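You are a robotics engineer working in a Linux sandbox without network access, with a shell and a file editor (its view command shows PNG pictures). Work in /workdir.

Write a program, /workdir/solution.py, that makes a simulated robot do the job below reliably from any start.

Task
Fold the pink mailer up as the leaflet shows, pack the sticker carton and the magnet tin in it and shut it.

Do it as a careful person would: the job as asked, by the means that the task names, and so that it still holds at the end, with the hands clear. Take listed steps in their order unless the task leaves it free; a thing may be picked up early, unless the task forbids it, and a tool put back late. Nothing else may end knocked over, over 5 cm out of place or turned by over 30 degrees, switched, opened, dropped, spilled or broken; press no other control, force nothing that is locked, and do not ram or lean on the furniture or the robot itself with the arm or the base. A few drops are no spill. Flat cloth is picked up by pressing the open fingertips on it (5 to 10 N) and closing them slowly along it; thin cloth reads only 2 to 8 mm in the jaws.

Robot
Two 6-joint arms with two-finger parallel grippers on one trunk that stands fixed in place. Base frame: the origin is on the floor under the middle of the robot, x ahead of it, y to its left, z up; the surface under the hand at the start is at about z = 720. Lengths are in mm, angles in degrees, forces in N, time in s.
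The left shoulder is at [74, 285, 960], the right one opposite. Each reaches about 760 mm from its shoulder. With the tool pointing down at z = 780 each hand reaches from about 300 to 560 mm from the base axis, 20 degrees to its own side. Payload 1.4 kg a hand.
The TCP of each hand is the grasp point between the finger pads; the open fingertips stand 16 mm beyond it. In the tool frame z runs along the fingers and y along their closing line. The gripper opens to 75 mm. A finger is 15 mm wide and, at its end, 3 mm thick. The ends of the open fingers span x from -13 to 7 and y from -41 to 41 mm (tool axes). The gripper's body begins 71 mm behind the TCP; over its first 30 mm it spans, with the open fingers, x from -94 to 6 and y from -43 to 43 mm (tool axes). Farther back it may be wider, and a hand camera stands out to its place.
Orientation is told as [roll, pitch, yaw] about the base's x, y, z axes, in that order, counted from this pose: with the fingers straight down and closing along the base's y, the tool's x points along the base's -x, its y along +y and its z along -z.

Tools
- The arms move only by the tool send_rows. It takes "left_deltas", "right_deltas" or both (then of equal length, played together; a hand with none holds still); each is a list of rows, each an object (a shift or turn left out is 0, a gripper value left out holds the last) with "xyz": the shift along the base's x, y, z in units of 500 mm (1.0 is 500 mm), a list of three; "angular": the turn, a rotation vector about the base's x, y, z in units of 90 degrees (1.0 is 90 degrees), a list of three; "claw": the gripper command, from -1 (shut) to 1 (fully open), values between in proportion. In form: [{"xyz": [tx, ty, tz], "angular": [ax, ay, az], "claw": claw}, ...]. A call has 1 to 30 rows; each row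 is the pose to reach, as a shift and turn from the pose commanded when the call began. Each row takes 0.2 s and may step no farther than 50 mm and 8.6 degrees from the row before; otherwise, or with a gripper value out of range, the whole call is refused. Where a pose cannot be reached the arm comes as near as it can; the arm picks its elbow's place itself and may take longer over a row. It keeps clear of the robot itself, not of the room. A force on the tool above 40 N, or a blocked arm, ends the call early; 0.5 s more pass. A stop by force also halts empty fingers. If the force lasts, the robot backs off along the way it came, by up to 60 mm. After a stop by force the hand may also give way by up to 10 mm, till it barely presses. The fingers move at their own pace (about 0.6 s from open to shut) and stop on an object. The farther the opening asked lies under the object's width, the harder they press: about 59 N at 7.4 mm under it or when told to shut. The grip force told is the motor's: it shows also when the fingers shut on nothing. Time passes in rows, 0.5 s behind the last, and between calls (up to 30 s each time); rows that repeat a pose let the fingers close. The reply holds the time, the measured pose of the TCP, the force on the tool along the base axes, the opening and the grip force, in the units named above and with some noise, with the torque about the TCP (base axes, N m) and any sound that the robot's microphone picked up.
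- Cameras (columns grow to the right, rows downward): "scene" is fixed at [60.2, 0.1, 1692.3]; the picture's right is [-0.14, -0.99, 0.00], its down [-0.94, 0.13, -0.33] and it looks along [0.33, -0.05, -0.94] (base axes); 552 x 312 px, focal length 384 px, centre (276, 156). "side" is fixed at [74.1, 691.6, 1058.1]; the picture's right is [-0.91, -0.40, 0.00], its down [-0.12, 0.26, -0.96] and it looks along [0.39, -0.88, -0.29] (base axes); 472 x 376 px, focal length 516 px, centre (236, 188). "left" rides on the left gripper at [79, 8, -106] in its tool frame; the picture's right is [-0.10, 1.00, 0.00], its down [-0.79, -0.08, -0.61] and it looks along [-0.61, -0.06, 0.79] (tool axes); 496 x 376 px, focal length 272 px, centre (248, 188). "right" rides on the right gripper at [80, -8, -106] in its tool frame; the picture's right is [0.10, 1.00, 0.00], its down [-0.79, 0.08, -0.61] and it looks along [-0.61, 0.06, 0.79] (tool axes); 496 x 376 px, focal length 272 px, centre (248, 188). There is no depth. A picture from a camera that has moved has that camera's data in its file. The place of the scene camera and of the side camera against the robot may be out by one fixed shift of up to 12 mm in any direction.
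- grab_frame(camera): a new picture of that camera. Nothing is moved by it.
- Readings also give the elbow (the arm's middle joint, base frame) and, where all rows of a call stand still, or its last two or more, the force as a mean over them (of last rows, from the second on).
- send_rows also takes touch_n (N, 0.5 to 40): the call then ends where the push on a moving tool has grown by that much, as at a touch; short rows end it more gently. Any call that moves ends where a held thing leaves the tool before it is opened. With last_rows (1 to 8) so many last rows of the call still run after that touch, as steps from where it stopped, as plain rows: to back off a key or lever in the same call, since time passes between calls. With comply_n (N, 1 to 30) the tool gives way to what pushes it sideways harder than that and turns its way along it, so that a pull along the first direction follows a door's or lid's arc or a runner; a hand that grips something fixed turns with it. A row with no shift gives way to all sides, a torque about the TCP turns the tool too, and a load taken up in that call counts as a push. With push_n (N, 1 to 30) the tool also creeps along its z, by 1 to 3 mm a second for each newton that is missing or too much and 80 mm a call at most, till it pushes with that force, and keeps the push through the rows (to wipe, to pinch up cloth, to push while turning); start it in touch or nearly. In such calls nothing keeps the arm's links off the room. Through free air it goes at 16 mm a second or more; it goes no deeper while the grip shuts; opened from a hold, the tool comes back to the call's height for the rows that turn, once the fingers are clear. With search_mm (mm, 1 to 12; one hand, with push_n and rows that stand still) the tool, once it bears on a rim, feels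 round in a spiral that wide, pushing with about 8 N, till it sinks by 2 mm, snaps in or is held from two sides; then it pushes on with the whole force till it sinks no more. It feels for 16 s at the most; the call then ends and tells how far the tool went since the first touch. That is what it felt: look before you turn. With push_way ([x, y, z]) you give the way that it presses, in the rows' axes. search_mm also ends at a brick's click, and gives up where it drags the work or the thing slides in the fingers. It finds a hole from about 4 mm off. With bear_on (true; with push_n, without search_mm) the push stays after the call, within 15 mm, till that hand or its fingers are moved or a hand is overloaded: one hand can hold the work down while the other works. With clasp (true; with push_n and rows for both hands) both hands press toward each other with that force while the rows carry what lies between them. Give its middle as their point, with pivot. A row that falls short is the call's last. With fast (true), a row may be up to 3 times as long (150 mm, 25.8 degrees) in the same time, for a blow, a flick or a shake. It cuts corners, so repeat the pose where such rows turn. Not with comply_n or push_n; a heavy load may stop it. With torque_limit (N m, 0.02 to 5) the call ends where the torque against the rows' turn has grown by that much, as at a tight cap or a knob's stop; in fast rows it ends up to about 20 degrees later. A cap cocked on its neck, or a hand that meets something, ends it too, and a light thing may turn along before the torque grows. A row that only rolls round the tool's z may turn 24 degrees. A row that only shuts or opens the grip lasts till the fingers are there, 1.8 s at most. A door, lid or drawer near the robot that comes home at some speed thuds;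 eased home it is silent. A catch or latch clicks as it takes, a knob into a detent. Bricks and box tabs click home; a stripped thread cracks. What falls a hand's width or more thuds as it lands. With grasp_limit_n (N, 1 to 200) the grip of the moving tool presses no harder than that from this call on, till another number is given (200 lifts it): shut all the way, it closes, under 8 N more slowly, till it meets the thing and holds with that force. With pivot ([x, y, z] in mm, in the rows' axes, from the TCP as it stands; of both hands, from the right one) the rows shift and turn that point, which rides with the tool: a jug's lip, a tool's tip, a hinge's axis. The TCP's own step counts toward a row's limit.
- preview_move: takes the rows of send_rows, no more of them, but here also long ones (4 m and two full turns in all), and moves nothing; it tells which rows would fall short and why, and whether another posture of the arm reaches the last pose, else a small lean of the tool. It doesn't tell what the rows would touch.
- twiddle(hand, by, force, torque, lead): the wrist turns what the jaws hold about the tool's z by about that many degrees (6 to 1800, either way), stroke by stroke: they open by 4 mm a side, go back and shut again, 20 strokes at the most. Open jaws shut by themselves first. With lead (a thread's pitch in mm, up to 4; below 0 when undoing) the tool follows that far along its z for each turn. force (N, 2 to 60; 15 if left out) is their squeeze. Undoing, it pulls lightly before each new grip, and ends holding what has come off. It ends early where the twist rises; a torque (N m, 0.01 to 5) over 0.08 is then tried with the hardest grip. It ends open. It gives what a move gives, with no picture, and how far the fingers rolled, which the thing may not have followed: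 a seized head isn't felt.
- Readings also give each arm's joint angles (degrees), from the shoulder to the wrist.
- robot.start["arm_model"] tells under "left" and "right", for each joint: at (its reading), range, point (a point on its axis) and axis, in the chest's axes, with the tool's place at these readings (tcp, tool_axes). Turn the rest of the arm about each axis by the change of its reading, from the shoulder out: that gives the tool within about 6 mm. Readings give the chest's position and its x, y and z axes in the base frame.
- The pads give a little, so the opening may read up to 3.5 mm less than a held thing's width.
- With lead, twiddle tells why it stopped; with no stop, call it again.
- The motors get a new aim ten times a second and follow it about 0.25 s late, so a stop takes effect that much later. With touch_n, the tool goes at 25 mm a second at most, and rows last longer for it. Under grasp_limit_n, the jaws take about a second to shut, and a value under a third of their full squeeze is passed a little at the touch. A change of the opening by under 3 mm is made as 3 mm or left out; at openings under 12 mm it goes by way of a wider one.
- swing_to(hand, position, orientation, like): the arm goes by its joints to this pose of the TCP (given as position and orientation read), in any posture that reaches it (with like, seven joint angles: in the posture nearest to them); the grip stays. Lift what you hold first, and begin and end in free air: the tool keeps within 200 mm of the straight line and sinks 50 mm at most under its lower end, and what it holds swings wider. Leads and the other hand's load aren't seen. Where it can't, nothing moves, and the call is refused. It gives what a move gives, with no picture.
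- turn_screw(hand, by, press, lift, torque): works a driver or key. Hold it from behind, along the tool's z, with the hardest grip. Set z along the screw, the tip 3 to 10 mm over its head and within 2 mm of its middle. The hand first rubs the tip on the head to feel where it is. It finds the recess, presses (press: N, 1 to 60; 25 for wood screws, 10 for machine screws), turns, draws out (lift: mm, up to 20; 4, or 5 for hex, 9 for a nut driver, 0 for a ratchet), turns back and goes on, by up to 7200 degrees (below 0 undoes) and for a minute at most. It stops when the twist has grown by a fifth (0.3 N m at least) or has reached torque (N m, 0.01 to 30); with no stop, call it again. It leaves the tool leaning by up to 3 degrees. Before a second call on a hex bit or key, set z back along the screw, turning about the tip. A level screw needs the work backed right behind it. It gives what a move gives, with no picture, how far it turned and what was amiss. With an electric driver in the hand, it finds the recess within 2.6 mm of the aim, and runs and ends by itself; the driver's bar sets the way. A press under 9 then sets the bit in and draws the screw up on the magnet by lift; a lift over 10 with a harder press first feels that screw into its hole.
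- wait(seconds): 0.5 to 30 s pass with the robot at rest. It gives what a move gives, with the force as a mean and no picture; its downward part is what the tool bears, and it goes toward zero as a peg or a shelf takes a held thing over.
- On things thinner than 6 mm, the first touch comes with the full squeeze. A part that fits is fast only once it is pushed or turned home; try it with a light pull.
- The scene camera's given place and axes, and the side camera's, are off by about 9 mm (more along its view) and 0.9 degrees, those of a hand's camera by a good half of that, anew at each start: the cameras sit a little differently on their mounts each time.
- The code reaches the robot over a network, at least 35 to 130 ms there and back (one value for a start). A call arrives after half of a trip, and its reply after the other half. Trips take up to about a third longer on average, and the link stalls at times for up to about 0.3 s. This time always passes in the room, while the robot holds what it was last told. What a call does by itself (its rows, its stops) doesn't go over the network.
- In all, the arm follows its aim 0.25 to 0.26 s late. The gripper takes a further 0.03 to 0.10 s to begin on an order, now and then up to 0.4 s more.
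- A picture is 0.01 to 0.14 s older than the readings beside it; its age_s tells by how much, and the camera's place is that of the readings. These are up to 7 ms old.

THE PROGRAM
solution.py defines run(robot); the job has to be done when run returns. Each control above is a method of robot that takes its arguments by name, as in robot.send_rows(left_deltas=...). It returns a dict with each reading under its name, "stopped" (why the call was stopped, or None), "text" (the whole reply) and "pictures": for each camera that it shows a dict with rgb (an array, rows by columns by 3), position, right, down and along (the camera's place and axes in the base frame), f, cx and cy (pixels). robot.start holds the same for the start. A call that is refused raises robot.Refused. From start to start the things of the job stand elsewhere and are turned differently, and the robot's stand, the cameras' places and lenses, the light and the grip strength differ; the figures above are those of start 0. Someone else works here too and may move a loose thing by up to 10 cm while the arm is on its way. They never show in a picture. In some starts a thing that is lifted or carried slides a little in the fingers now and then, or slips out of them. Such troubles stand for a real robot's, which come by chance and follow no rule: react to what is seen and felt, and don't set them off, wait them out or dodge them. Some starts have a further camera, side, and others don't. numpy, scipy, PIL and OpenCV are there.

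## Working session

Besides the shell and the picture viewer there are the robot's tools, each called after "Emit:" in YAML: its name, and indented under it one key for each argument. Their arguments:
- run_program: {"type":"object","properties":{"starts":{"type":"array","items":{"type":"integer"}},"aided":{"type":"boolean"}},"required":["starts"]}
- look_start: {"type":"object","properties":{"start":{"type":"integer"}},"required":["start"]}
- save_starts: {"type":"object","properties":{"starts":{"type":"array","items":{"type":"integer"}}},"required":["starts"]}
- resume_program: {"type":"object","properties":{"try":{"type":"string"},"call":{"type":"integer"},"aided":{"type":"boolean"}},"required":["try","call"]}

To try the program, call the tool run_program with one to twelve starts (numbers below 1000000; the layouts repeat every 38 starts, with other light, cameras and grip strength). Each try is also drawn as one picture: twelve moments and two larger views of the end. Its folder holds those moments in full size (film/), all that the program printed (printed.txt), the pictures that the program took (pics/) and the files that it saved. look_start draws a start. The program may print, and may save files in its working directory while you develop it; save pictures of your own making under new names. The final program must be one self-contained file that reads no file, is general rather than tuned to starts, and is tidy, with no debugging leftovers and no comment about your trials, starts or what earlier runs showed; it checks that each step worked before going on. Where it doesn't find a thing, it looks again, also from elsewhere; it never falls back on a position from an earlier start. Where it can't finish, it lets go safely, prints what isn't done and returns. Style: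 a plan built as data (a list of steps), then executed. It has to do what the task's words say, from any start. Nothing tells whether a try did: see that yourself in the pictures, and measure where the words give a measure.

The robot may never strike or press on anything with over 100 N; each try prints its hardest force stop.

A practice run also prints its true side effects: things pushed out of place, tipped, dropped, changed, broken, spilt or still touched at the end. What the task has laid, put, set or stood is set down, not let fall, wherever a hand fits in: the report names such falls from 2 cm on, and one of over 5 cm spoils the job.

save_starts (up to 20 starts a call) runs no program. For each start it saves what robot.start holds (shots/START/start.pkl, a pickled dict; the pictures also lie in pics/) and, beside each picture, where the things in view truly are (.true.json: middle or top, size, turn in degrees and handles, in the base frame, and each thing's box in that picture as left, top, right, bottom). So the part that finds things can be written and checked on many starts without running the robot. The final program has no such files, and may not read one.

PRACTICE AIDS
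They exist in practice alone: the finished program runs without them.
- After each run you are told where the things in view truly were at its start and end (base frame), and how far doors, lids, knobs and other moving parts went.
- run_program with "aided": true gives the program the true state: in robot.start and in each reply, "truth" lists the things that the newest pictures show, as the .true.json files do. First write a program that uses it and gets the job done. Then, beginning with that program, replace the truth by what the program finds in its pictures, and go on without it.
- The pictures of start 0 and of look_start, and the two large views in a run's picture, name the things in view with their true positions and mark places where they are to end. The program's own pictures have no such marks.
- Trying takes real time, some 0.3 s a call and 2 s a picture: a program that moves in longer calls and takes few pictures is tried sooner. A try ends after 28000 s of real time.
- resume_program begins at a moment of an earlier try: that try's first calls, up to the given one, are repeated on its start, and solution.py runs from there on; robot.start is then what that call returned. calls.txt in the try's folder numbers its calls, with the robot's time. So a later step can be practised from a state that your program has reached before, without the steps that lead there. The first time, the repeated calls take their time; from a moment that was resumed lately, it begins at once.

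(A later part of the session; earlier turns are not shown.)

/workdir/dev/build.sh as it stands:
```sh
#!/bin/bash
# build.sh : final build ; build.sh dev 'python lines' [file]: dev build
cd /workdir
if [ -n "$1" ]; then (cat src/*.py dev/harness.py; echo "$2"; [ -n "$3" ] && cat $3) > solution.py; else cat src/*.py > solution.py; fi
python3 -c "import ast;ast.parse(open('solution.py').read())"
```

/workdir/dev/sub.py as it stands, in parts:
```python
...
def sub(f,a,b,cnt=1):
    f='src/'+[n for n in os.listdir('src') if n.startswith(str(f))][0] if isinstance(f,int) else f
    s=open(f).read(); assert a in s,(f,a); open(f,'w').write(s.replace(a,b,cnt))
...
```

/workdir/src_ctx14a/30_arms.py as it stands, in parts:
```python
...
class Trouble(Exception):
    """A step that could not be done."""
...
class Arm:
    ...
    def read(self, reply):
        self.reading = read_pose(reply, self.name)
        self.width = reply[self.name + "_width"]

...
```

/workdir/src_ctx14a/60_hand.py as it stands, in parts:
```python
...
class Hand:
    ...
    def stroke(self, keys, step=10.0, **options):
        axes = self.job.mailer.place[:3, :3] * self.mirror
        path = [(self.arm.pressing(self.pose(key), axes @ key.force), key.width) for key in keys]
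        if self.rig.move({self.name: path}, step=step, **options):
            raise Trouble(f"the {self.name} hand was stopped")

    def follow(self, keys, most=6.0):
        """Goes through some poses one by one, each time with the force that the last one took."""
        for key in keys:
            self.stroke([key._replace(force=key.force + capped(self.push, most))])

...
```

```bash
cd /workdir/runs/081_start112; ls . pics film; cat > /workdir/dev/mont.py <<'E'
import cv2, numpy as np, sys
out, cols, *names = sys.argv[1:]; cols=int(cols)
ims=[]
for n in names:
    im=cv2.imread(n); s=min(800/im.shape[1],600/im.shape[0]); im=cv2.resize(im,None,fx=s,fy=s,interpolation=cv2.INTER_CUBIC); c=np.zeros((600,800,3),np.uint8); c[:im.shape[0],:im.shape[1]]=im[:600,:800]; cv2.putText(c,n[-28:],(5,20),0,0.6,(0,0,255),2); ims.append(c)
while len(ims)%cols: ims.append(np.zeros_like(ims[0]))
cv2.imwrite(out,np.vstack([np.hstack(ims[i:i+cols]) for i in range(0,len(ims),cols)]))
E
python3 /workdir/dev/mont.py /workdir/v/p1.png 2 $(ls pics/*.png | tail -4)
```

```text
.:
calls.txt
film
film.png
pics
printed.txt
solution.py

film:
00_0s.png
01_36s.png
02_81s.png
03_119s.png
04_170s.png
05_242s.png
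06_377s.png
07_523s.png
08_647s.png
09_763s.png
10_943s.png
11_1001s.png

pics:
734_scene.json
734_scene.png
735_left.json
735_left.png
736_right.json
736_right.png
737_side.json
737_side.png
```

View /workdir/v/p1.png

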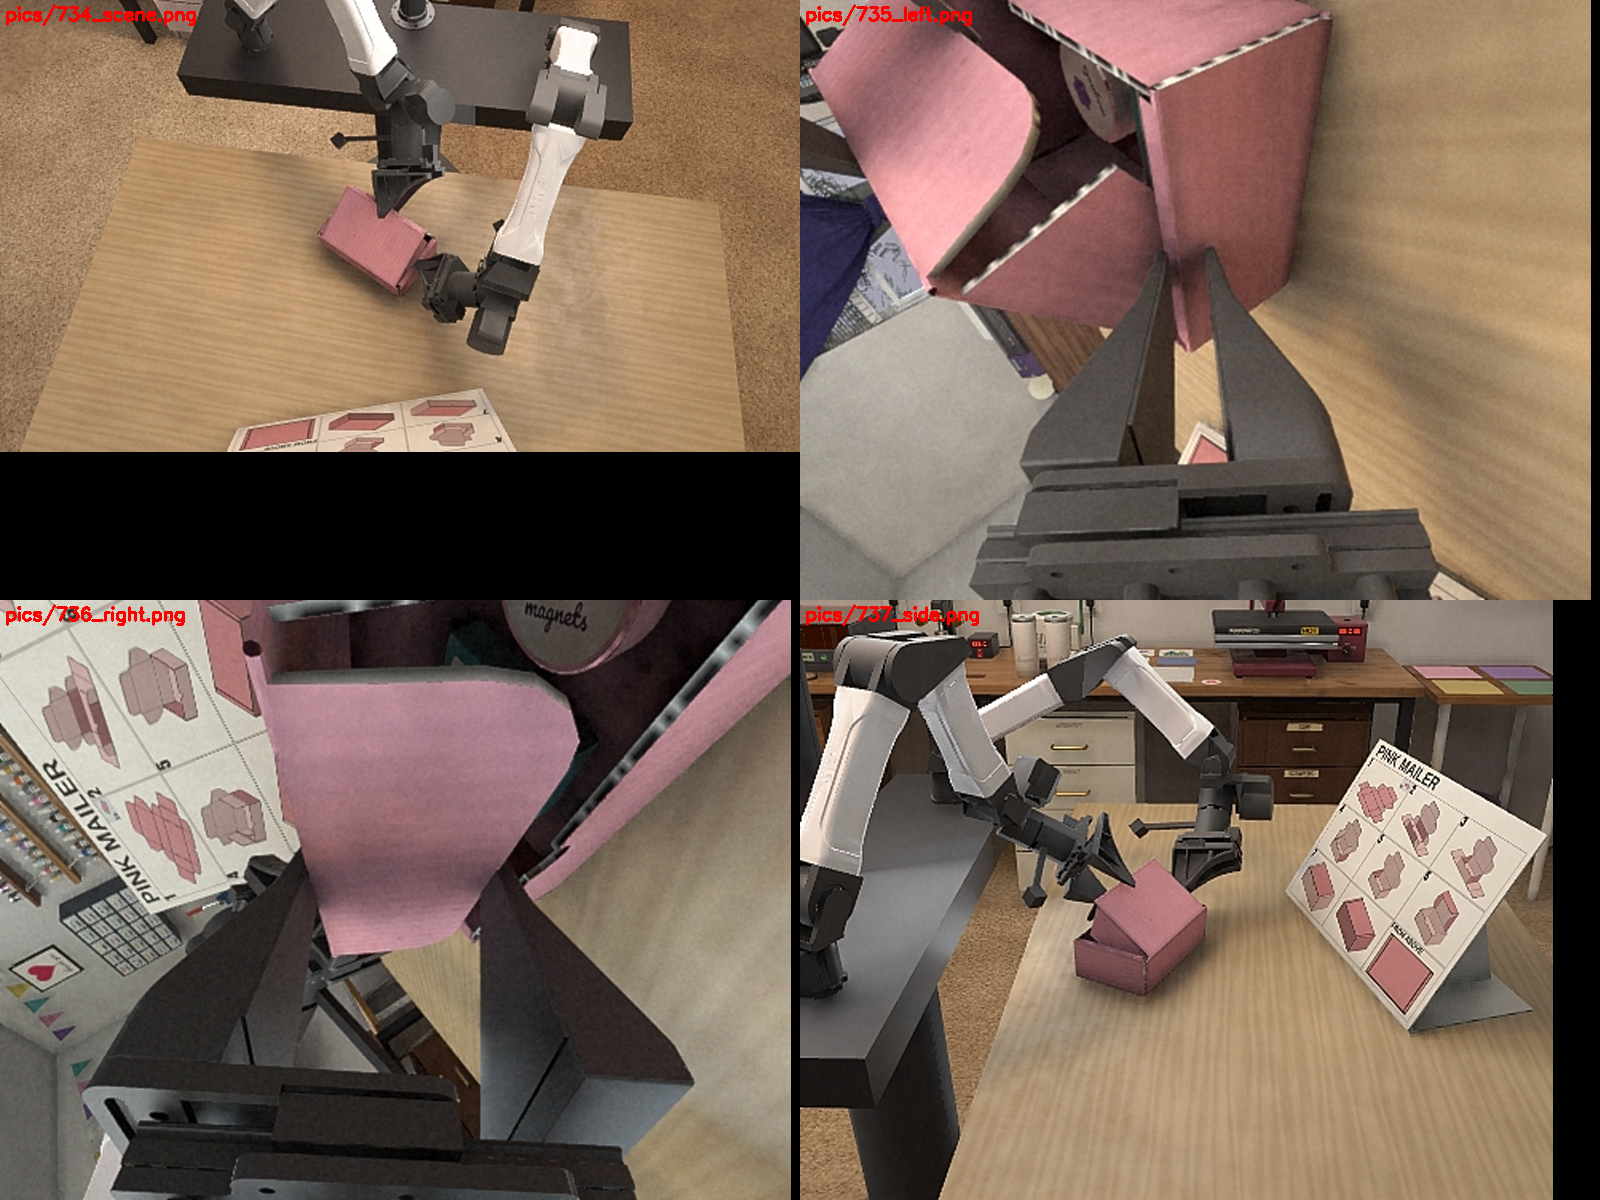

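```bash
cd /workdir; grep -n "TUCK\|LID_Y" src/10_geometry.py; grep -n "was moved" -B8 -A3 src/40_calibrate.py; cat dev/sub.py; grep -h "tuck_in r" -A0 runs/07[78]*/log.txt | awk 'NR<=24'
```

```text
81:LID_Y, TUCK_Y, TUCK_END = 115.7, 225.3, 278.0
96:    notch = [(10 * np.sin(a), -LID_Y + 10 * np.cos(a)) for a in np.radians([90, 68, 45, 22, 1])]
97:    corner = [(58.5 + 19 * np.cos(a), TUCK_END - 19 + 19 * np.sin(a)) for a in np.radians([0, 22, 45, 68, 90])]
100:        "front": ("floor", (0, -FLOOR_Y), (0, -1), both_halves([(EAR_X, -FLOOR_Y), (EAR_X, -LID_Y)] + notch)),
101:        "back": ("floor", (0, FLOOR_Y), (0, 1), both_halves([(EAR_X, FLOOR_Y), (EAR_X, LID_Y)])),
102:        "lid": ("back", (0, LID_Y), (0, 1), both_halves([(WING_X, LID_Y), (WING_X, TUCK_Y)])),
103:        "tuck": ("lid", (0, TUCK_Y), (0, 1), both_halves([(77.5, TUCK_Y)] + corner)),
97-        sightings = [pixels for pixels in sightings if pixels is not None]
98-        if sum(view[0] == name for view in views) < 3 or not sightings:
99-            raise Trouble(f"the {name} camera does not make out the blank")
100-        tips[name] = (picture, np.median(sightings, 0))
101-        rig.travel(name, [PARKED[name]], FULL_WIDTH)
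102-    picture = rig.look("scene")
103-    seen = find_blank(picture)
104-    if np.any(np.array(apart(seen.place, guess.place)) > (10, 2)):
105:        raise Trouble("the blank was moved")
106-    place = fit_arms(rig, views, tips, guess.place)
107-    picture.slack, told = (0.9, 10.0), picture.camera
108-    picture.camera = place @ inverse(seen.place) @ told
import os; os.chdir('/workdir')
def sub(f,a,b,cnt=1):
    f='src/'+[n for n in os.listdir('src') if n.startswith(str(f))][0] if isinstance(f,int) else f
    s=open(f).read(); assert a in s,(f,a); open(f,'w').write(s.replace(a,b,cnt))
def cut(f,a,z,b):
    """replace from a up to (not including) z; z None = end"""
    f='src/'+[n for n in os.listdir('src') if n.startswith(str(f))][0] if isinstance(f,int) else f
    s=open(f).read(); i=s.index(a); j=len(s) if z is None else s.index(z,i); open(f,'w').write(s[:i]+b+s[j:])
  668 tuck_in r(-2,46,151.9) w75 F(1,-1,1) | lid=-15 tuck=56
  669 tuck_in r(-1,6,156.5) w75 F(0,-1,0) | lid=6
  670 tuck_in r(-0,-28,152.0) w75 F(-0,-1,-1) | lid=27
  671 tuck_in r(-1,-55,135.8) w75 F(-1,-2,-3) | lid=48
  672 tuck_in r(-1,-50,118.3) w50 F(0,-0,-2) | lid=54
  673 tuck_in r(-1,-44,110.0) w36 F(-0,2,-2) | lid=56 tuck=78
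--
  685 tuck_in r(3,-50,86.7) w62 F(-0,-1,-2) | tuck=102
--
  760 tuck_in r(-1,50,151.2) w75 F(1,-1,1) | lid=-19 tuck=55
  761 tuck_in r(-0,9,157.4) w75 F(0,-1,1) | lid=2
  762 tuck_in r(0,-27,151.6) w75 F(0,-1,-0) | lid=24
  763 tuck_in r(-0,-56,134.4) w75 F(-1,-1,-3) | lid=46
  764 tuck_in r(-0,-50,118.7) w50 F(0,-0,-1) | lid=52
  765 tuck_in r(-0,-44,108.6) w36 F(-0,2,-2) | lid=55 tuck=84
--
  775 tuck_in r(0,-48,86.9) w62 F(0,-2,-1) | tuck=103
--
  740 tuck_in r(-0,48,150.6) w75 F(1,-1,2) | lid=-16
  741 tuck_in r(0,9,155.4) w75 F(1,-1,1) | lid=5
  742 tuck_in r(1,-25,150.4) w75 F(0,-2,0) | lid=26
  743 tuck_in r(1,-53,132.6) w75 F(-1,-2,-2) | lid=48
  744 tuck_in r(0,-49,117.6) w50 F(0,-0,-1) | lid=53
  745 tuck_in r(1,-40,108.7) w35 F(0,1,-1) | lid=56 tuck=80
```

```bash
cd /workdir; cat src/64_box.py src/70_packing.py
```

```text
# ---------------------------------------------------------------- folding the box

STRIP_CREASE, STRIP_END = (TOP_X + INNER_X) / 2 * OUT, 61.0


def lay_crosswise(job):
    """Lays the mailer with its front toward one hand and its lid toward the other, and gives those hands."""
    end = -1 if job.mailer.place[0, 0] > 0 else 1
    bring(job, job.station(90 + 90 * end, 40 * end))
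    return [Hand(job, name, end) for name in HANDS[::end]]


def hold(hand, tip, way, lean, against):
    """Holds the mailer down against a hand that works on a flap lying that way."""
    hand.set_down(Key(tip + CARD * UP, across(-way, lean), 0, against * way - 28 * UP))


def start_flap(job, hand, name, crease, way, length):
    """Sees to it that a flap stands off the table far enough for the fingertips to get under it."""
    for _ in range(4):
        if job.mailer.angles[name] > 8:
            return
        hand.rock(crease, way, length)
        job.assume({name: 12.0})
        job.track({name: range(0, 31, 6)})
    raise Trouble(f"the {name} flap stays flat")


def lay_over(hand, crease, way, radius, lean):
    """Pushes a wall over till it lies nearly flat on the floor, so that it springs back to upright."""
    hand.sweep(crease, way, 166, ramp((0, 50), (60, radius)), lean, most=24)
    hand.stroke([Key(crease + ray(way, angle, 45), across(way, lean(angle))) for angle in range(160, 50, -20)], 9)


def raise_front(job):
    worker, holder = lay_crosswise(job)
    crease, way = np.array([25, -FLOOR_Y, 0]), -BACK
    start_flap(job, worker, "front", crease, way, WALL)
    hold(holder, np.array([25, 28, 0]), way, 30, 3)
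    worker.slip_under(crease, way, WALL, 50)
    lay_over(worker, crease, way, 45, ramp((20, 50), (80, 38)))
    job.assume({"front": 90.0, "left front ear": -42.0, "right front ear": -42.0})
    worker.withdraw()
    holder.withdraw()


def raise_back(job):
    holder, worker = lay_crosswise(job)
    crease, way, attitude = np.array([25, FLOOR_Y, 0]), BACK, across(BACK, 45)
    if job.mailer.angles["back"] < 8:
        start_flap(job, worker, "tuck", np.array([25, TUCK_Y, 0]), way, TUCK_END - TUCK_Y)
    hold(holder, np.array([25, -16, 0]), way, 15, 6)
    worker.slip_under(crease, way, TUCK_END - FLOOR_Y - 3, 45)
    if job.mailer.angles["back"] < 40:
        worker.sweep(crease, way, 95, ramp((0, 200), (30, 190), (60, 165)), ramp((0, 45)))
        worker.stroke([Key(crease + ray(way, angle, radius), attitude) for angle, radius in ((60, 165), (25, 165), (10, 110))], 20)
    worker.stroke([Key(crease + ray(way, 15, 50), attitude)], 15)
    lay_over(worker, crease, way, 50, ramp((0, 45)))
    worker.stroke([Key(crease + out * way + 25 * UP, attitude) for out in (110, 200)], 20)
    job.assume({"back": 86.0, "lid": -36.0, "left back ear": -40.0, "right back ear": -40.0})
    holder.withdraw(90)


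def fold_ear(job, hand, wall):
    """Pushes an ear round, low down so that its wall is not tilted, till it lies nearly against the wall."""
    name, away = f"{hand.name} {wall} ear", BACK if wall == "back" else -BACK
    hinge = EAR_X * OUT + FLOOR_Y * away + ray(away, job.mailer.angles[wall], 14)

    def key(angle, force=0.0, off=7.0, radius=38.0):
        attitudes = ((50, 0, 0), (50, 30, -25), (32, 40, 25)) if wall == "back" else ((45, 15, 20), (45, 10, -20), (45, 10, -20))
        attitude = [np.interp(angle, (0, 90, 160), column) for column in zip(*attitudes)]
        push = ray(OUT, angle + 90, 1, -away)
        return Key(hinge + ray(OUT, angle, radius, -away) - off * push, attitude, 0, force * push)

    angle = job.mailer.angles[name]
    if angle > 35:
        hand.reach(key(angle, off=18, radius=32))
    else:
        outside = key(0, off=(EAR_END - EAR_X) * np.sin(np.radians(max(0, -angle))) + 20, radius=27)
        hand.reach(outside if wall == "back" else outside._replace(attitude=(38, 10, 80)))
        hand.stroke([key(0, 0.5, 15, 30), key(16, 0.6)])
        hand.follow([key(angle) for angle in (32, 48, 64)], 3)
        angle = 64
    hand.stroke([key(angle, 0.5 + angle / 100) for angle in np.linspace(angle, 166 if wall == "back" else 160, 8)[1:]])
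    hand.stroke([key(angle, radius=29) for angle in (140, 120, 100, 80, 60)] + [key(55, off=35, radius=29)], 15)
    job.assume({name: 85.0})


def ear_ranges(side):
    return [{f"{side} {wall} ear": range(-60, 151, 15)} for wall in ("front", "back")]


def ears_out(job, side):
    return [wall for wall in ("back", "front") if job.mailer.angles[f"{side} {wall} ear"] < 80]


def fold_ears(job, side):
    """Folds a side's ears in. The other hand holds the floor down and keeps the front wall from tilting inward."""
    bring(job, job.station(FACING, room=(218, -200 * END[side], 55)), (9, 5))
    worker, holder = Hand(job, side), Hand(job, other(side))
    pitch = np.interp(job.mailer.place[0, 3], (378, 405), (10, 22))
    key = Key(np.array([42, pitch - 49, CARD]), (0, pitch - 12, 0), 30, -22 * UP)
    holder.set_down(key)
    holder.stroke([key._replace(attitude=(0, pitch, 0))], swing=6)
    for wall in ears_out(job, side):
        fold_ear(job, worker, wall)
    worker.withdraw(50)
    holder.stroke([key], swing=6)
    holder.withdraw()


def hold_ear(job, holder, worker):
    """Takes a back ear, stands the back wall upright with it and presses the mailer down."""
    angle, crease = job.mailer.angles[f"{holder.name} back ear"], FLOOR_Y * BACK + CARD / 2 * UP

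    def key(wall, width, force=NO_FORCE, lean=0.0):
        tip = turn(OUT, wall - 90) @ (EAR_X * OUT + ray(OUT, angle, 34, -BACK) + CARD / 2 * UP)
        return Key(crease + tip, (lean, max(wall - 70, 0), 90 - angle), width, force)

    wall = min(job.mailer.angles["back"] + 2, 88)
    holder.reach(key(wall, 26), 70)
    for last in (False, False, True):
        holder.stroke([key(wall, 0.5)], hold=3)
        holder.stroke([key(90, 0.5, -3 * UP), key(90, 0.5, -22 * UP, -3)], 6, swing=4)
        job.assume({"back": 87.0})
        worker.look({"back": range(70, 96, 5)})
        if last or 83.5 < job.mailer.angles["back"] < 89.3:
            return
        wall = np.clip(wall + job.mailer.angles["back"] - 86.5, 66, 88)
        holder.ease(0)
        holder.grip(20)
        holder.stroke([key(wall, 20)], swing=6)
        job.rig.settle({holder.name: holder.pose(key(wall, 20))}, 1.5)


def cup(outer, roll, radius, slack=0.0, width=None, lean=None, force=NO_FORCE):
    """The key with one fingertip on the side's inner wall and the other behind its outer wall, or at a width and lean."""
    inner = FLOOR_X * OUT + ray(OUT, outer, WALL) + ray(OUT, outer + np.clip(roll - 20, 0, 90), INNER_X - TOP_X)
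    inner += ray(OUT, outer + roll, radius) + ray(OUT, outer + roll - 90, CARD / 2) + CARD / 2 * UP
    if width is None:
        span = (FLOOR_X + CARD / 2) * OUT + ray(OUT, outer, min(27, inner[2] - 2)) - inner
        width, lean = np.linalg.norm(span) + slack, np.degrees(np.arctan2(-span[2], span[0]))
    return Key(inner + ray(OUT, -lean, width / 2), (lean, 12, 0), width, force)


def peel(hand, crease, way, length):
    """Creases a flat flap by the friction of the shut fingertips on its edge, so that it stays raised a little."""
    attitude = across(way, 4)
    hand.set_down(Key(crease + (length + 11) * way, attitude, 0, -5 * UP))
    edge = crease + (length + 2.5) * way
    hand.stroke([Key(edge, attitude, 0, force) for force in (-3 * way - 5 * UP, -8 * way - 5 * UP, -8 * way)], 7)
    for angles in ((5, 10, 18), (28, 38), (43, 48)):
        hand.stroke([Key(crease + ray(way, angle, length + 2.5), attitude, 0, ray(way, angle, -9) + ray(way, angle + 90, 1.5))
                     for angle in angles], 7)
    hand.stroke([Key(crease + ray(way, angle, length + out), attitude) for angle, out in ((46, 6), (34, 22))], 12)


def roll_of(job, side):
    return job.mailer.angles[f"{side} top"] + job.mailer.angles[f"{side} inner"]


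def side_ranges(side):
    return {f"{side} outer": range(0, 91, 15), f"{side} top, {side} inner": (0, 10, 20, 30, 45, 60, 90)}


def stands(job, side):
    """Whether a side's outer wall stays upright, as it does only once the inner wall holds it."""
    return job.mailer.angles[f"{side} outer"] > 78


def crease_side(job, hand):
    """Sees to it that a side's outer wall is creased, by lifting the strip along an arc on which the fingertips need not slide."""
    for _ in range(4):
        outer, roll = job.mailer.angles[f"{hand.name} outer"], roll_of(job, hand.name)
        if outer > 18:
            return
        if 2 * outer + roll < 5:
            peel(hand, STRIP_CREASE, OUT, STRIP_END)
            job.assume({f"{hand.name} top": 4.0, f"{hand.name} inner": 8.0})
        roll = max(30, roll + 10)
        hand.slip_under(STRIP_CREASE, OUT, STRIP_END, 50)
        hand.stroke([cup(angle, roll, 36, 0, 0, 50, -OUT) for angle in (8, 25)])
        hand.follow([cup(angle, roll, 36, 0, 0, 50) for angle in (45, 66)])
        hand.stroke([cup(angle, 30, 44, 0, 0, 50) for angle in (45, 25, 5)], 15)
        job.assume({f"{hand.name} outer": 30.0})
        hand.withdraw(45)
        hand.look(side_ranges(hand.name))
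    raise Trouble(f"the {hand.name} side stays flat")


def raise_side(job, hand):
    """Raises a side's creased outer wall with its inner wall between the open fingers."""
    def behind(outer, clear=0.0, force=0.0):
        tip = FLOOR_X * OUT + ray(OUT, outer, np.interp(outer, (45, 87), (40, 27))) + ray(OUT, outer - 90, CARD / 2 + clear)
        return Key(tip + CARD / 2 * UP - ray(OUT, -55, FULL_WIDTH / 2), (55, 12, 0), FULL_WIDTH, ray(OUT, outer + 90, force))

    outer = job.mailer.angles[f"{hand.name} outer"]
    if roll_of(job, hand.name) > 65:
        hand.reach(behind(outer, 5), 60)
        return hand.follow([behind(angle, 0, 0.5) for angle in np.linspace(outer, 87, 5)[1:]])
    hand.reach(cup(0, 20, 44, 0, 0, 50), 45)
    hand.stroke([cup(8, 30, 34, 0, 0, 50), cup(25, 30, 32, 0, 0, 50, -OUT)])
    hand.follow([cup(50, 35, 29, 0, 0, 52), cup(68, 40, 26, 0, 30, 55), cup(80, 45, 23, 0, 55, 55), cup(86, 60, 21, 0, 64, 55),
                 cup(87, 75, 25, 6)])


def astride(width, height, down=0.0, opening=None, pitch=12.0):
    """The key with the upright fingers on both faces of a side wall."""
    return Key(np.array([FLOOR_X + CARD / 2 - width / 2, 0, height]), (0, pitch, 0), width if opening is None else opening,
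               -down * UP)


def roll_inner_wall(hand):
    """Rolls the inner wall down over the ears."""
    hand.follow([cup(*values) for values in ((87, 90, 31, 4), (87, 105, 37), (88, 120, 43), (89, 135, 47), (90, 150, 48))])
    hand.stroke([astride(32, 15, 3)])
    hand.stroke([astride(14, 15, 0, 32)])


def seat_tabs(job, hand):
    """Squeezes the inner wall against the outer one and works it down in a light grip till its tabs click."""
    clicks = job.rig.clicks
    hand.grip(4, grasp_limit_n=FULL_GRIP)
    if not 2.5 * CARD < hand.arm.width < 5 * CARD:
        raise Trouble(f"the {hand.name} side's two walls are not between the fingers")
    for squeeze in (14, 20, 17):
        hand.stroke([astride(10, 17, 0, 14)], hold=2)
        hand.grip(0, grasp_limit_n=squeeze)
        for down, pitches in ((12, (12,)), (21, (12,)), (27, (12, 21, 3, 12)), (27, (21, 3, 21, 3, 12))):
            if job.rig.clicks == clicks and hand.tip[2] > 6:
                hand.stroke([astride(9.5, 12, down, 0, pitch) for pitch in pitches], swing=6)
        if job.rig.clicks > clicks:
            return


def fold_side(job, side):
    """Raises a side's outer wall, rolls its inner wall over the ears and presses the tabs into their slots."""
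    if ears_out(job, side) and not stands(job, side):
        return fold_ears(job, side)
    if not job.locked:
        set_at(job, job.station(FACING))
    bring(job, job.station(FACING), (15, 8))
    worker, holder = Hand(job, side), Hand(job, other(side))
    if job.locked:
        holder.set_down(Key(np.array([30, -12, CARD]), (12, 18, 0), 0, -2 * OUT - 27 * UP))
        worker.look()
    else:
        hold_ear(job, holder, worker)
    if stands(job, side):
        worker.reach(astride(14, 15, 0, 32), 70)
    else:
        job.rig.clicks = 0
        crease_side(job, worker)
        raise_side(job, worker)
        roll_inner_wall(worker)
    holder.ease(8)
    worker.grip(4, grasp_limit_n=40)
    if job.locked:
        holder.ease(-4)
    seat_tabs(job, worker)
    folded = {f"{side} {part}": 90.0 for part in SIDE_PARTS}
    job.assume(folded)
    worker.withdraw(68, 20)
    job.go(side, PARKED[side])
    holder.withdraw(80, None if job.locked else 24)
    job.track(side_ranges(side))
    for along in (0, -30, 30):
        if stands(job, side) and side not in job.locked:
            job.assume(folded)
            worker.set_down(Key(np.array([86.5, along, 63]), (0, 12, 90), 0, -22 * UP))
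            worker.withdraw(45)
            if job.rig.clicks >= 2:
                job.locked.add(side)

# ---------------------------------------------------------------- the carton and the tin

THING_SIDE = {"carton": "left", "tin": "right"}
# Where a thing is set in the mailer, the hand's pitch there, and the least and most x and y at which its middle may lie.
Seat = namedtuple("Seat", "place pitch least most")
SEATS = {"carton": Seat(frame(turn(UP, 90), (-23, -1, CARD)), 20, (-50, -9), (-12, 26)),
         "tin": Seat(frame(turn(UP, 180), (44, 1, CARD)), 8, (28, -18), (56, 34))}
GENTLE_GRIP, GOOD_MATCH, ASIDE_Y = 8, 0.33, 385.0


def find_thing(job, name):
    """Looks for a thing all over the table, and from elsewhere if it is hidden."""
    for spot in (None, (260, 500, 960), (400, 330, 1020), (380, 130, 1020)):
        for hand in (THING_SIDE[name], other(THING_SIDE[name])):
            if spot is not None:
                job.go(hand, tool_at(np.multiply(spot, (1, job.arms[hand].side, 1)), (0.2, 0, -1), -OUT), FULL_WIDTH)
            for camera in ("scene", hand):
                place, match = spot_thing(job.rig.look(camera), name, np.array([450.0, 0.0]), 600)
                if match > GOOD_MATCH:
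                    job.things[name] = place
                    return place
            job.go(hand, PARKED[hand])
    raise Trouble(f"the {name} is not to be seen")


def best_grasp(job, name, place, pitches):
    """The hand, the turn of a thing's frame and the tool's pose in that frame with which the thing is best taken."""
    def merit(option):
        hand, place, grasp = option
        arm, pose = job.arms[hand], place @ grasp
        margin = min(arm.margin(shifted(pose, rise * UP)) for rise in (0, 85))
        if margin < 0:
            return margin - 500
        balls = arm.balls(pose, THING_WIDTH[name] + 14)
        return min(margin, 25) + 4 * min(gap(balls, obstacles), beam_gap(balls), 8) + 10 * (hand == THING_SIDE[name]) + 3 * place[0, 0]

    job.things.pop(name, None)
    obstacles = job.obstacles()
    job.things[name] = place
    places = [place @ frame(turn(UP, yaw)) for yaw in range(0, 360, 180 if name == "carton" else 20)]
    grasps = [tool_at(4.5 * UP, ray(-UP, pitch, 1, OUT), -OUT) for pitch in pitches]
    return max(itertools.product(HANDS, places, grasps), key=merit)


def level_at(job, place):
    return TABLE_Z + CARD * (panel_at(apply(inverse(job.mailer.place), place[:3, 3])[:2]) == 1)


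def look_down(job, hand, target):
    """Takes a picture of a point from as steeply above it as the arm allows."""
    arm, obstacles = job.arms[hand], job.obstacles()
    job.go(other(hand), PARKED[other(hand)])
    out = unit((target - (60, 300 * arm.side, 0)) * (1, 1, 0))
    for slope, roll in itertools.product(range(5, 46, 5), (90, -90, 60, -60, 0)):
        sight, camera_side = ray(-UP, slope, 1, out), turn(UP, roll) @ -out
        pose = tool_at(target, ray(sight, 17, 1, camera_side), camera_side)
        pose = shifted(pose, target - 260 * sight - apply(pose, arm.mount[:3, 3]))
        if arm.margin(pose) > 5 and job.room(hand, pose, FULL_WIDTH, obstacles) > 20:
            job.go(hand, pose, FULL_WIDTH)
            break
    return job.rig.look(hand)


def pick_up(job, name, pitches):
    """Finds a thing, looks at it closely and takes it gently. Tells the hand and its pose in the thing's frame."""
    hand, place, grasp = best_grasp(job, name, find_thing(job, name), pitches)
    for _ in range(3):
        job.go(other(hand), PARKED[other(hand)])
        job.go(hand, shifted(place @ grasp, 80 * UP), FULL_WIDTH)
        seen, match = spot_thing(job.rig.look(hand), name, place[:3, 3], 120, level_at(job, place))
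        if match < GOOD_MATCH:
            seen, match = spot_thing(look_down(job, hand, place[:3, 3]), name, place[:3, 3], 120, level_at(job, place))
        if match < GOOD_MATCH:
            raise Trouble(f"the {name} is no longer there")
        shift = np.linalg.norm(seen[:2, 3] - place[:2, 3])
        hand, place, grasp = best_grasp(job, name, seen, pitches)
        if shift < 12:
            break
    arm, pose = job.arms[hand], place @ grasp
    job.go(hand, shifted(pose, 80 * UP), FULL_WIDTH if place[2, 3] == TABLE_Z else THING_WIDTH[name] + 12)
    job.rig.move({hand: [shifted(pose, 24 * UP)]}, step=20)
    job.rig.settle({hand: shifted(pose, 24 * UP)}, 1.5)
    seen, match = spot_thing(job.rig.look(hand), name, place[:3, 3], 120, place[2, 3])
    if match <= 0 or apart(seen, place)[0] > 12:
        raise Trouble(f"the {name} has been moved")
    if job.rig.move({hand: [shifted(arm.aim, -26 * UP)]}, step=7) or arm.tip[2] > place[2, 3] + THING_HEIGHT - 4:
        raise Trouble(f"the fingers do not get round the {name}")
    job.rig.settle({hand: pose}, 1.5, 2)
    job.rig.move({hand: [(arm.aim, 0)]}, hold=4, grasp_limit_n=GENTLE_GRIP)
    del job.things[name]
    job.carried = (hand, pose)
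    return hand, grasp


def carry(job, name, goal, heights, pitches, detour=lambda start: []):
    """Takes a thing from wherever it lies and sets it down at a place, steadying it at some heights. Tells the hand."""
    def move(*poses, **options):
        if abs(arm.width - THING_WIDTH[name]) > 7 or job.rig.move({hand: list(poses)}, carrying=True, **options):
            raise Trouble(f"the {name} is not firmly in the fingers")

    hand, grasp = pick_up(job, name, pitches)
    arm, above = job.arms[hand], shifted(goal @ grasp, heights[0] * UP)
    move(shifted(arm.aim, heights[0] * UP), step=15)
    move(*[shifted(above, point - goal[:3, 3]) for point in detour(arm.tip)], above, step=25, swing=6)
    for height, lower in zip(heights, [*heights[1:], -3]):
        job.rig.settle({hand: shifted(goal @ grasp, height * UP)}, 1.5)
        move(shifted(arm.aim, (lower - height) * UP), step=7)
    move((arm.aim, THING_WIDTH[name] + 10), hold=2, grasp_limit_n=FULL_GRIP)
    job.carried = None
    job.rig.move({hand: [shifted(arm.aim, 90 * UP)]}, step=20)
    return hand


def put_aside(job, name):
    """Sets a thing down where neither the blank nor the hands will come, unless it is there already."""
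    find_thing(job, name)
    if not is_aside(job, name):
        goal = on_table(job.station(0)[0, 3] + 25, ASIDE_Y * job.arms[THING_SIDE[name]].side, 0)
        hand = carry(job, name, goal, (14,), (10, 22, -5))
        job.go(hand, PARKED[hand])
        find_thing(job, name)


def is_aside(job, name):
    return name in job.things and abs(job.things[name][1, 3]) > ASIDE_Y - 25


def pack(job, name):
    """Sets a thing on its seat in the mailer, coming in clear of the lid's wings, and looks at it there."""
    def before_the_wings(start):
        along = np.clip(apply(inverse(job.mailer.place), start)[0], -190, 190)
        return apply(job.mailer.place, [(along, -35, CARD), (seat.place[0, 3], -35, CARD)])

    seat = SEATS[name]
    job.track()
    bring(job, job.station(FACING), (40, 20))
    hand = carry(job, name, job.mailer.place @ seat.place, (82, 24), (seat.pitch,), before_the_wings)
    job.track()
    goal = (job.mailer.place @ seat.place)[:3, 3]
    seen, match = spot_thing(look_down(job, hand, goal), name, goal, 40, goal[2])
    if match > GOOD_MATCH:
        middle = (inverse(job.mailer.place) @ seen)[:2, 3]
        if np.all((seat.least < middle) & (middle < seat.most)):
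            job.packed.add(name)
    job.go(hand, PARKED[hand])
```

```bash
cd /workdir; grep -n "key(36, 97" -B3 -A9 src/66_lid.py; diff -r src src_ctx14a; head -c 300 solution.py; ls runs | tail -2
```

```text
105-    hand.reach(swung(gape, lift=np.interp(gape, (70, 115), (12, 22))), 70)
106-    for gapes in np.linspace(gape, 36, 8).reshape(-1, 2):
107-        hand.stroke([swung(gape, down=1.5) for gape in gapes])
108:    hand.stroke([key(36, 97, 40, 50, 1.5)], swing=6)
109-    hand.stroke([key(36, 94, 60, 36, 1.5, 1)], swing=6)
110-    for gape, reach in ((36, 85), (35, 77), (27, 77), (19, 77)):
111-        hand.follow([key(gape, reach, 60, 36)], 4)
112-        job.rig.settle({hand.name: hand.pose(key(gape, reach, 60, 36))}, 2, 2)
113-    hand.stroke([key(18, 78, 42, 46, 2.5, 1), key(17, 80, 17, 62, 2.5)], swing=6)
114-    holder.withdraw()
115-
116-
117-def shut_lid(job):
diff -r src/40_calibrate.py src_ctx14a/40_calibrate.py
52,53c52
<     rough = search_mailer(picture, Mailer(on_table(400, -50, 0)), 360, np.arange(0, 360, 5), 6)
<     fit = Fit([picture], Fit([picture], rough, radii=(6, 5, 3)).mailer, radii=(5, 3, 2))
---
>     fit = Fit([picture], search_mailer(picture, Mailer(on_table(400, -50, 0)), 360, np.arange(0, 360, 5), 6), radii=(5, 3, 2))
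104c103
<     if np.any(np.array(apart(seen.place, guess.place)) > (10, 2)):
---
>     if np.any(np.array(apart(seen.place, guess.place)) > (5, 1.5)):
def run(robot):
    r = robot.start
    print(r.get("stopped"), [(k, r[k]) for k in r if k.endswith(("position", "orientation", "width", "grip_force", "ft_force")) and not k.startswith("chest")])
    T = {}
    for camera in ("scene", "left", "right", "side"):
        try:
            for t in robot080_start188
081_start112
```

```bash
cd /workdir; python3 - <<'E'
exec(open('dev/sub.py').read())
sub(66,'''    hand.stroke([key(36, 97, 40, 50, 1.5)], swing=6)
    hand.stroke([key(36, 94, 60, 36, 1.5, 1)], swing=6)
    for gape, reach in ((36, 85), (35, 77), (27, 77), (19, 77)):
        hand.follow([key(gape, reach, 60, 36)], 4)
''','''    hand.stroke([key(36, 96, 22, 48, 1.5)], hold=3)
    hand.stroke([key(36, 96, 40, 42, 1.5)], swing=6)
    hand.stroke([key(36, 94, 60, 36, 1.5, 1)], swing=6)
    for gape, reach in ((36, 85), (35, 77), (27, 77), (19, 77)):
        if hand.arm.width > 44:
            raise Trouble("the fingers have caught the tuck flap by its edge")
        hand.follow([key(gape, reach, 60, 36)], 4)
''')
sub(40,'> (10, 2))','> (14, 2.5))')
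E
dev/build.sh dev 'CHEAT=False'; python3 dev/dry.py 3 17 2>&1 | tail -5
```

```text
3 t=812 calls 509 x 408.0 408.0 
17 t=798 calls 494 x 408.0 408.0 
```

Emit:
run_program:
  starts: [200,201,202,203,204,205,206,207,208,209,210,226]
  aided: true

```text
start 200: the program ran to its end; ended at 1043 s after 740 calls; force stops 0; side effects: none; picture: runs/082_start200/film.png
truly, at the start (base frame, mm): pink mailer middle [448.0, -149.0, 721.0], turned -99.0 degrees; sticker carton middle [526.0, 188.0, 728.0], turned -135.0 degrees; pink mailer inside top [452.0, -150.0, 723.0], turned -99.0 degrees; magnet tin middle [517.0, -401.0, 728.0], turned 94.0 degrees; pink mailer right inner wall middle [419.0, -335.0, 721.0], turned to 0.0 degrees (shut 90.0, open 0.0); pink mailer right wall top middle [424.0, -303.0, 721.0], turned to 0.0 degrees (shut 90.0, open 0.0); pink mailer right front ear middle [346.0, -249.0, 721.0], turned to -0.0 degrees (shut 90.0, open 0.0); pink mailer right outer wall middle [429.0, -271.0, 721.0], turned to -0.0 degrees (shut 90.0, open 0.0)
truly, at the end (base frame, mm): pink mailer middle [410.0, -8.0, 721.0], turned -115.0 degrees; sticker carton middle [427.0, 10.0, 731.0], turned 155.0 degrees; pink mailer inside top [414.0, -10.0, 723.0], turned -115.0 degrees; magnet tin middle [394.0, -47.0, 731.0], turned 159.0 degrees; pink mailer right wall top middle [372.0, -90.0, 780.0], turned to 91.7 degrees (shut 90.0, open 0.0); pink mailer right outer wall middle [371.0, -93.0, 751.0], turned to 89.5 degrees (shut 90.0, open 0.0); pink mailer right back ear middle [400.0, -103.0, 749.0], turned to 89.5 degrees (shut 90.0, open 0.0); pink mailer right inner wall middle [374.0, -87.0, 751.0], turned to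 87.6 degrees (shut 90.0, open 0.0); pink mailer right lid wing middle [376.0, -82.0, 757.0], turned to 93.1 degrees (shut 90.0, open 0.0); pink mailer right front ear middle [343.0, -77.0, 750.0], turned to 89.5 degrees (shut 90.0, open 0.0); pink mailer left front ear middle [419.0, 87.0, 750.0], turned to 89.5 degrees (shut 90.0, open 0.0); pink mailer left wall top middle [448.0, 73.0, 780.0], turned to 93.4 degrees (shut 90.0, open 0.0); pink mailer left outer wall middle [449.0, 76.0, 751.0], turned to 89.5 degrees (shut 90.0, open 0.0); pink mailer left inner wall middle [446.0, 70.0, 751.0], turned to 85.9 degrees (shut 90.0, open 0.0); pink mailer left lid wing middle [445.0, 65.0, 757.0], turned to 91.4 degrees (shut 90.0, open 0.0); pink mailer left back ear middle [476.0, 60.0, 749.0], turned to 89.5 degrees (shut 90.0, open 0.0)
truly, parts that move: pink mailer right inner wall turns from 90 (shut) to 0 (open) degrees: 0 at the start, 0 to 106.2 on the way, 87.6 at the end; pink mailer right wall top turns from 90 (shut) to 0 (open) degrees: 0 at the start, 0 to 99 on the way, 91.7 at the end; pink mailer right front ear turns from 90 (shut) to 0 (open) degrees: -0 at the start, -74.9 to 169.4 on the way, 89.5 at the end; pink mailer right outer wall turns from 90 (shut) to 0 (open) degrees: -0 at the start, -0 to 90.4 on the way, 89.5 at the end; pink mailer right back ear turns from 90 (shut) to 0 (open) degrees: 0 at the start, -78.9 to 167.9 on the way, 89.5 at the end; pink mailer front wall turns from 90 (shut) to 0 (open) degrees: 0 at the start, 0 to 160.3 on the way, 89.3 at the end; pink mailer back wall turns from 90 (shut) to 0 (open) degrees: -0 at the start, -0 to 161.5 on the way, 91.1 at the end; pink mailer right lid wing turns from 90 (shut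) to 0 (open) degrees: 0 at the start, -0.1 to 172 on the way, 93.1 at the end
end 14 (408,-12,-115) err(-2,-4,0) front=90 back=90 lid=84[91] tuck=85 lo=90 lt=90 li=90[86] lfe=90 lbe=90 lw=91 ro=90 rt=90 ri=90 rfe=90 rbe=90 rw=95 real 1344s

start 201: the program ran to its end; ended at 1076 s after 722 calls; force stops 0; side effects: none; picture: runs/082_start201/film.png
truly, at the start (base frame, mm): pink mailer middle [332.0, 65.0, 721.0], turned 176.0 degrees; sticker carton middle [350.0, 332.0, 728.0], turned -59.0 degrees; pink mailer inside top [332.0, 61.0, 723.0], turned 176.0 degrees; magnet tin middle [339.0, -304.0, 728.0], turned 148.0 degrees; pink mailer front wall middle [338.0, 151.0, 721.0], turned to 0.0 degrees (shut 90.0, open 0.0); pink mailer left front ear middle [453.0, 142.0, 721.0], turned to -0.0 degrees (shut 90.0, open 0.0); pink mailer right front ear middle [224.0, 158.0, 721.0], turned to -0.0 degrees (shut 90.0, open 0.0); pink mailer left outer wall middle [455.0, 57.0, 721.0], turned to -0.0 degrees (shut 90.0, open 0.0); pink mailer left wall top middle [488.0, 54.0, 721.0], turned to 0.0 degrees (shut 90.0, open 0.0); pink mailer left inner wall middle [520.0, 52.0, 721.0], turned to 0.0 degrees (shut 90.0, open 0.0); pink mailer right outer wall middle [210.0, 74.0, 721.0], turned to -0.0 degrees (shut 90.0, open 0.0); pink mailer back wall middle [326.0, -21.0, 721.0], turned to -0.0 degrees (shut 90.0, open 0.0); pink mailer left back ear middle [441.0, -27.0, 721.0], turned to 0.0 degrees (shut 90.0, open 0.0); pink mailer right wall top middle [177.0, 76.0, 721.0], turned to -0.0 degrees (shut 90.0, open 0.0); pink mailer right inner wall middle [145.0, 78.0, 721.0], turned to -0.0 degrees (shut 90.0, open 0.0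); pink mailer tuck flap middle [315.0, -185.0, 721.0], turned to 0.0 degrees (shut 90.0, open 0.0)
truly, at the end (base frame, mm): pink mailer middle [406.0, -12.0, 721.0], turned -115.0 degrees; sticker carton middle [417.0, 7.0, 731.0], turned -25.0 degrees; pink mailer inside top [410.0, -14.0, 723.0], turned -115.0 degrees; magnet tin middle [393.0, -50.0, 731.0], turned -148.0 degrees; pink mailer right wall top middle [368.0, -94.0, 781.0], turned to 89.4 degrees (shut 90.0, open 0.0); pink mailer right outer wall middle [367.0, -97.0, 751.0], turned to 89.5 degrees (shut 90.0, open 0.0); pink mailer right inner wall middle [370.0, -91.0, 752.0], turned to 89.9 degrees (shut 90.0, open 0.0); pink mailer right lid wing middle [372.0, -87.0, 756.0], turned to 90.8 degrees (shut 90.0, open 0.0); pink mailer left front ear middle [415.0, 83.0, 750.0], turned to 89.5 degrees (shut 90.0, open 0.0); pink mailer left wall top middle [444.0, 70.0, 780.0], turned to 92.8 degrees (shut 90.0, open 0.0); pink mailer left outer wall middle [445.0, 73.0, 751.0], turned to 89.5 degrees (shut 90.0, open 0.0); pink mailer left inner wall middle [442.0, 66.0, 751.0], turned to 86.5 degrees (shut 90.0, open 0.0); pink mailer left lid wing middle [441.0, 61.0, 757.0], turned to 92.3 degrees (shut 90.0, open 0.0); pink mailer left back ear middle [472.0, 56.0, 749.0], turned to 89.5 degrees (shut 90.0, open 0.0); pink mailer lid middle [407.0, -12.0, 778.0], turned to 91.4 degrees (shut 90.0, open 0.0); pink mailer front wall middle [354.0, 12.0, 751.0], turned to 89.4 degrees (shut 90.0, open 0.0)
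truly, parts that move: pink mailer front wall turns from 90 (shut) to 0 (open) degrees: 0 at the start, 0 to 161.7 on the way, 89.4 at the end; pink mailer left front ear turns from 90 (shut) to 0 (open) degrees: -0 at the start, -78.9 to 168.8 on the way, 89.5 at the end; pink mailer right front ear turns from 90 (shut) to 0 (open) degrees: -0 at the start, -78.9 to 172 on the way, 89.5 at the end; pink mailer left outer wall turns from 90 (shut) to 0 (open) degrees: -0 at the start, -0 to 90.4 on the way, 89.5 at the end; pink mailer left wall top turns from 90 (shut) to 0 (open) degrees: 0 at the start, 0 to 99.4 on the way, 92.8 at the end; pink mailer left inner wall turns from 90 (shut) to 0 (open) degrees: 0 at the start, 0 to 107.5 on the way, 86.5 at the end; pink mailer right outer wall turns from 90 (shut) to 0 (open) degrees: -0 at the start, -0 to 90.4 on the way, 89.5 at the end; pink mailer back wall turns from 90 (shut) to 0 (open) degrees: -0 at the start, -0 to 161.4 on the way, 91 at the end
end 14 (401,-10,-115) err(-5,2,-0) front=90 back=90 lid=85[91] tuck=90 lo=90 lt=90 li=90 lfe=90 lbe=90 lw=97[92] ro=90 rt=90 ri=90 rfe=90 rbe=90 rw=90 real 1409s

start 202: the program ran to its end; ended at 1134 s after 773 calls; force stops 1, the hardest at 40 N; side effects: none; picture: runs/082_start202/film.png
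truly, at the start (base frame, mm): pink mailer middle [402.0, -155.0, 721.0], turned -159.0 degrees; sticker carton middle [423.0, 110.0, 728.0], turned 94.0 degrees; pink mailer inside top [404.0, -159.0, 723.0], turned -159.0 degrees; magnet tin middle [431.0, -500.0, 728.0], turned 9.0 degrees; pink mailer front wall middle [372.0, -75.0, 721.0], turned to 0.0 degrees (shut 90.0, open 0.0); pink mailer right front ear middle [265.0, -117.0, 721.0], turned to -0.0 degrees (shut 90.0, open 0.0); pink mailer left front ear middle [480.0, -35.0, 721.0], turned to -0.0 degrees (shut 90.0, open 0.0); pink mailer right outer wall middle [287.0, -199.0, 721.0], turned to -0.0 degrees (shut 90.0, open 0.0); pink mailer right wall top middle [256.0, -210.0, 721.0], turned to -0.0 degrees (shut 90.0, open 0.0); pink mailer right inner wall middle [226.0, -222.0, 721.0], turned to -0.0 degrees (shut 90.0, open 0.0); pink mailer left outer wall middle [517.0, -111.0, 721.0], turned to -0.0 degrees (shut 90.0, open 0.0); pink mailer right back ear middle [325.0, -275.0, 721.0], turned to 0.0 degrees (shut 90.0, open 0.0); pink mailer left wall top middle [548.0, -100.0, 721.0], turned to 0.0 degrees (shut 90.0, open 0.0); pink mailer back wall middle [433.0, -236.0, 721.0], turned to -0.0 degrees (shut 90.0, open 0.0); pink mailer left inner wall middle [578.0, -88.0, 721.0], turned to 0.0 degrees (shut 90.0, open 0.0); pink mailer right lid wing middle [366.0, -352.0, 721.0], turned to 0.0 degrees (shut 90.0, open 0.0)
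truly, at the end (base frame, mm): pink mailer middle [413.0, -4.0, 721.0], turned -115.0 degrees; sticker carton middle [430.0, 13.0, 731.0], turned 155.0 degrees; pink mailer inside top [417.0, -6.0, 723.0], turned -115.0 degrees; magnet tin middle [397.0, -45.0, 731.0], turned 73.0 degrees; pink mailer right wall top middle [376.0, -86.0, 781.0], turned to 88.7 degrees (shut 90.0, open 0.0); pink mailer right outer wall middle [374.0, -89.0, 751.0], turned to 89.5 degrees (shut 90.0, open 0.0); pink mailer right back ear middle [404.0, -99.0, 749.0], turned to 89.5 degrees (shut 90.0, open 0.0); pink mailer right inner wall middle [377.0, -83.0, 752.0], turned to 90.6 degrees (shut 90.0, open 0.0); pink mailer right lid wing middle [380.0, -78.0, 757.0], turned to 92.5 degrees (shut 90.0, open 0.0); pink mailer left front ear middle [422.0, 91.0, 750.0], turned to 89.5 degrees (shut 90.0, open 0.0); pink mailer left wall top middle [451.0, 77.0, 780.0], turned to 90.9 degrees (shut 90.0, open 0.0); pink mailer left outer wall middle [453.0, 80.0, 751.0], turned to 89.5 degrees (shut 90.0, open 0.0); pink mailer left inner wall middle [450.0, 74.0, 751.0], turned to 88.4 degrees (shut 90.0, open 0.0); pink mailer left lid wing middle [448.0, 70.0, 757.0], turned to 89.9 degrees (shut 90.0, open 0.0); pink mailer front wall middle [362.0, 19.0, 751.0], turned to 89.2 degrees (shut 90.0, open 0.0); pink mailer left back ear middle [479.0, 64.0, 749.0], turned to 89.5 degrees (shut 90.0, open 0.0)
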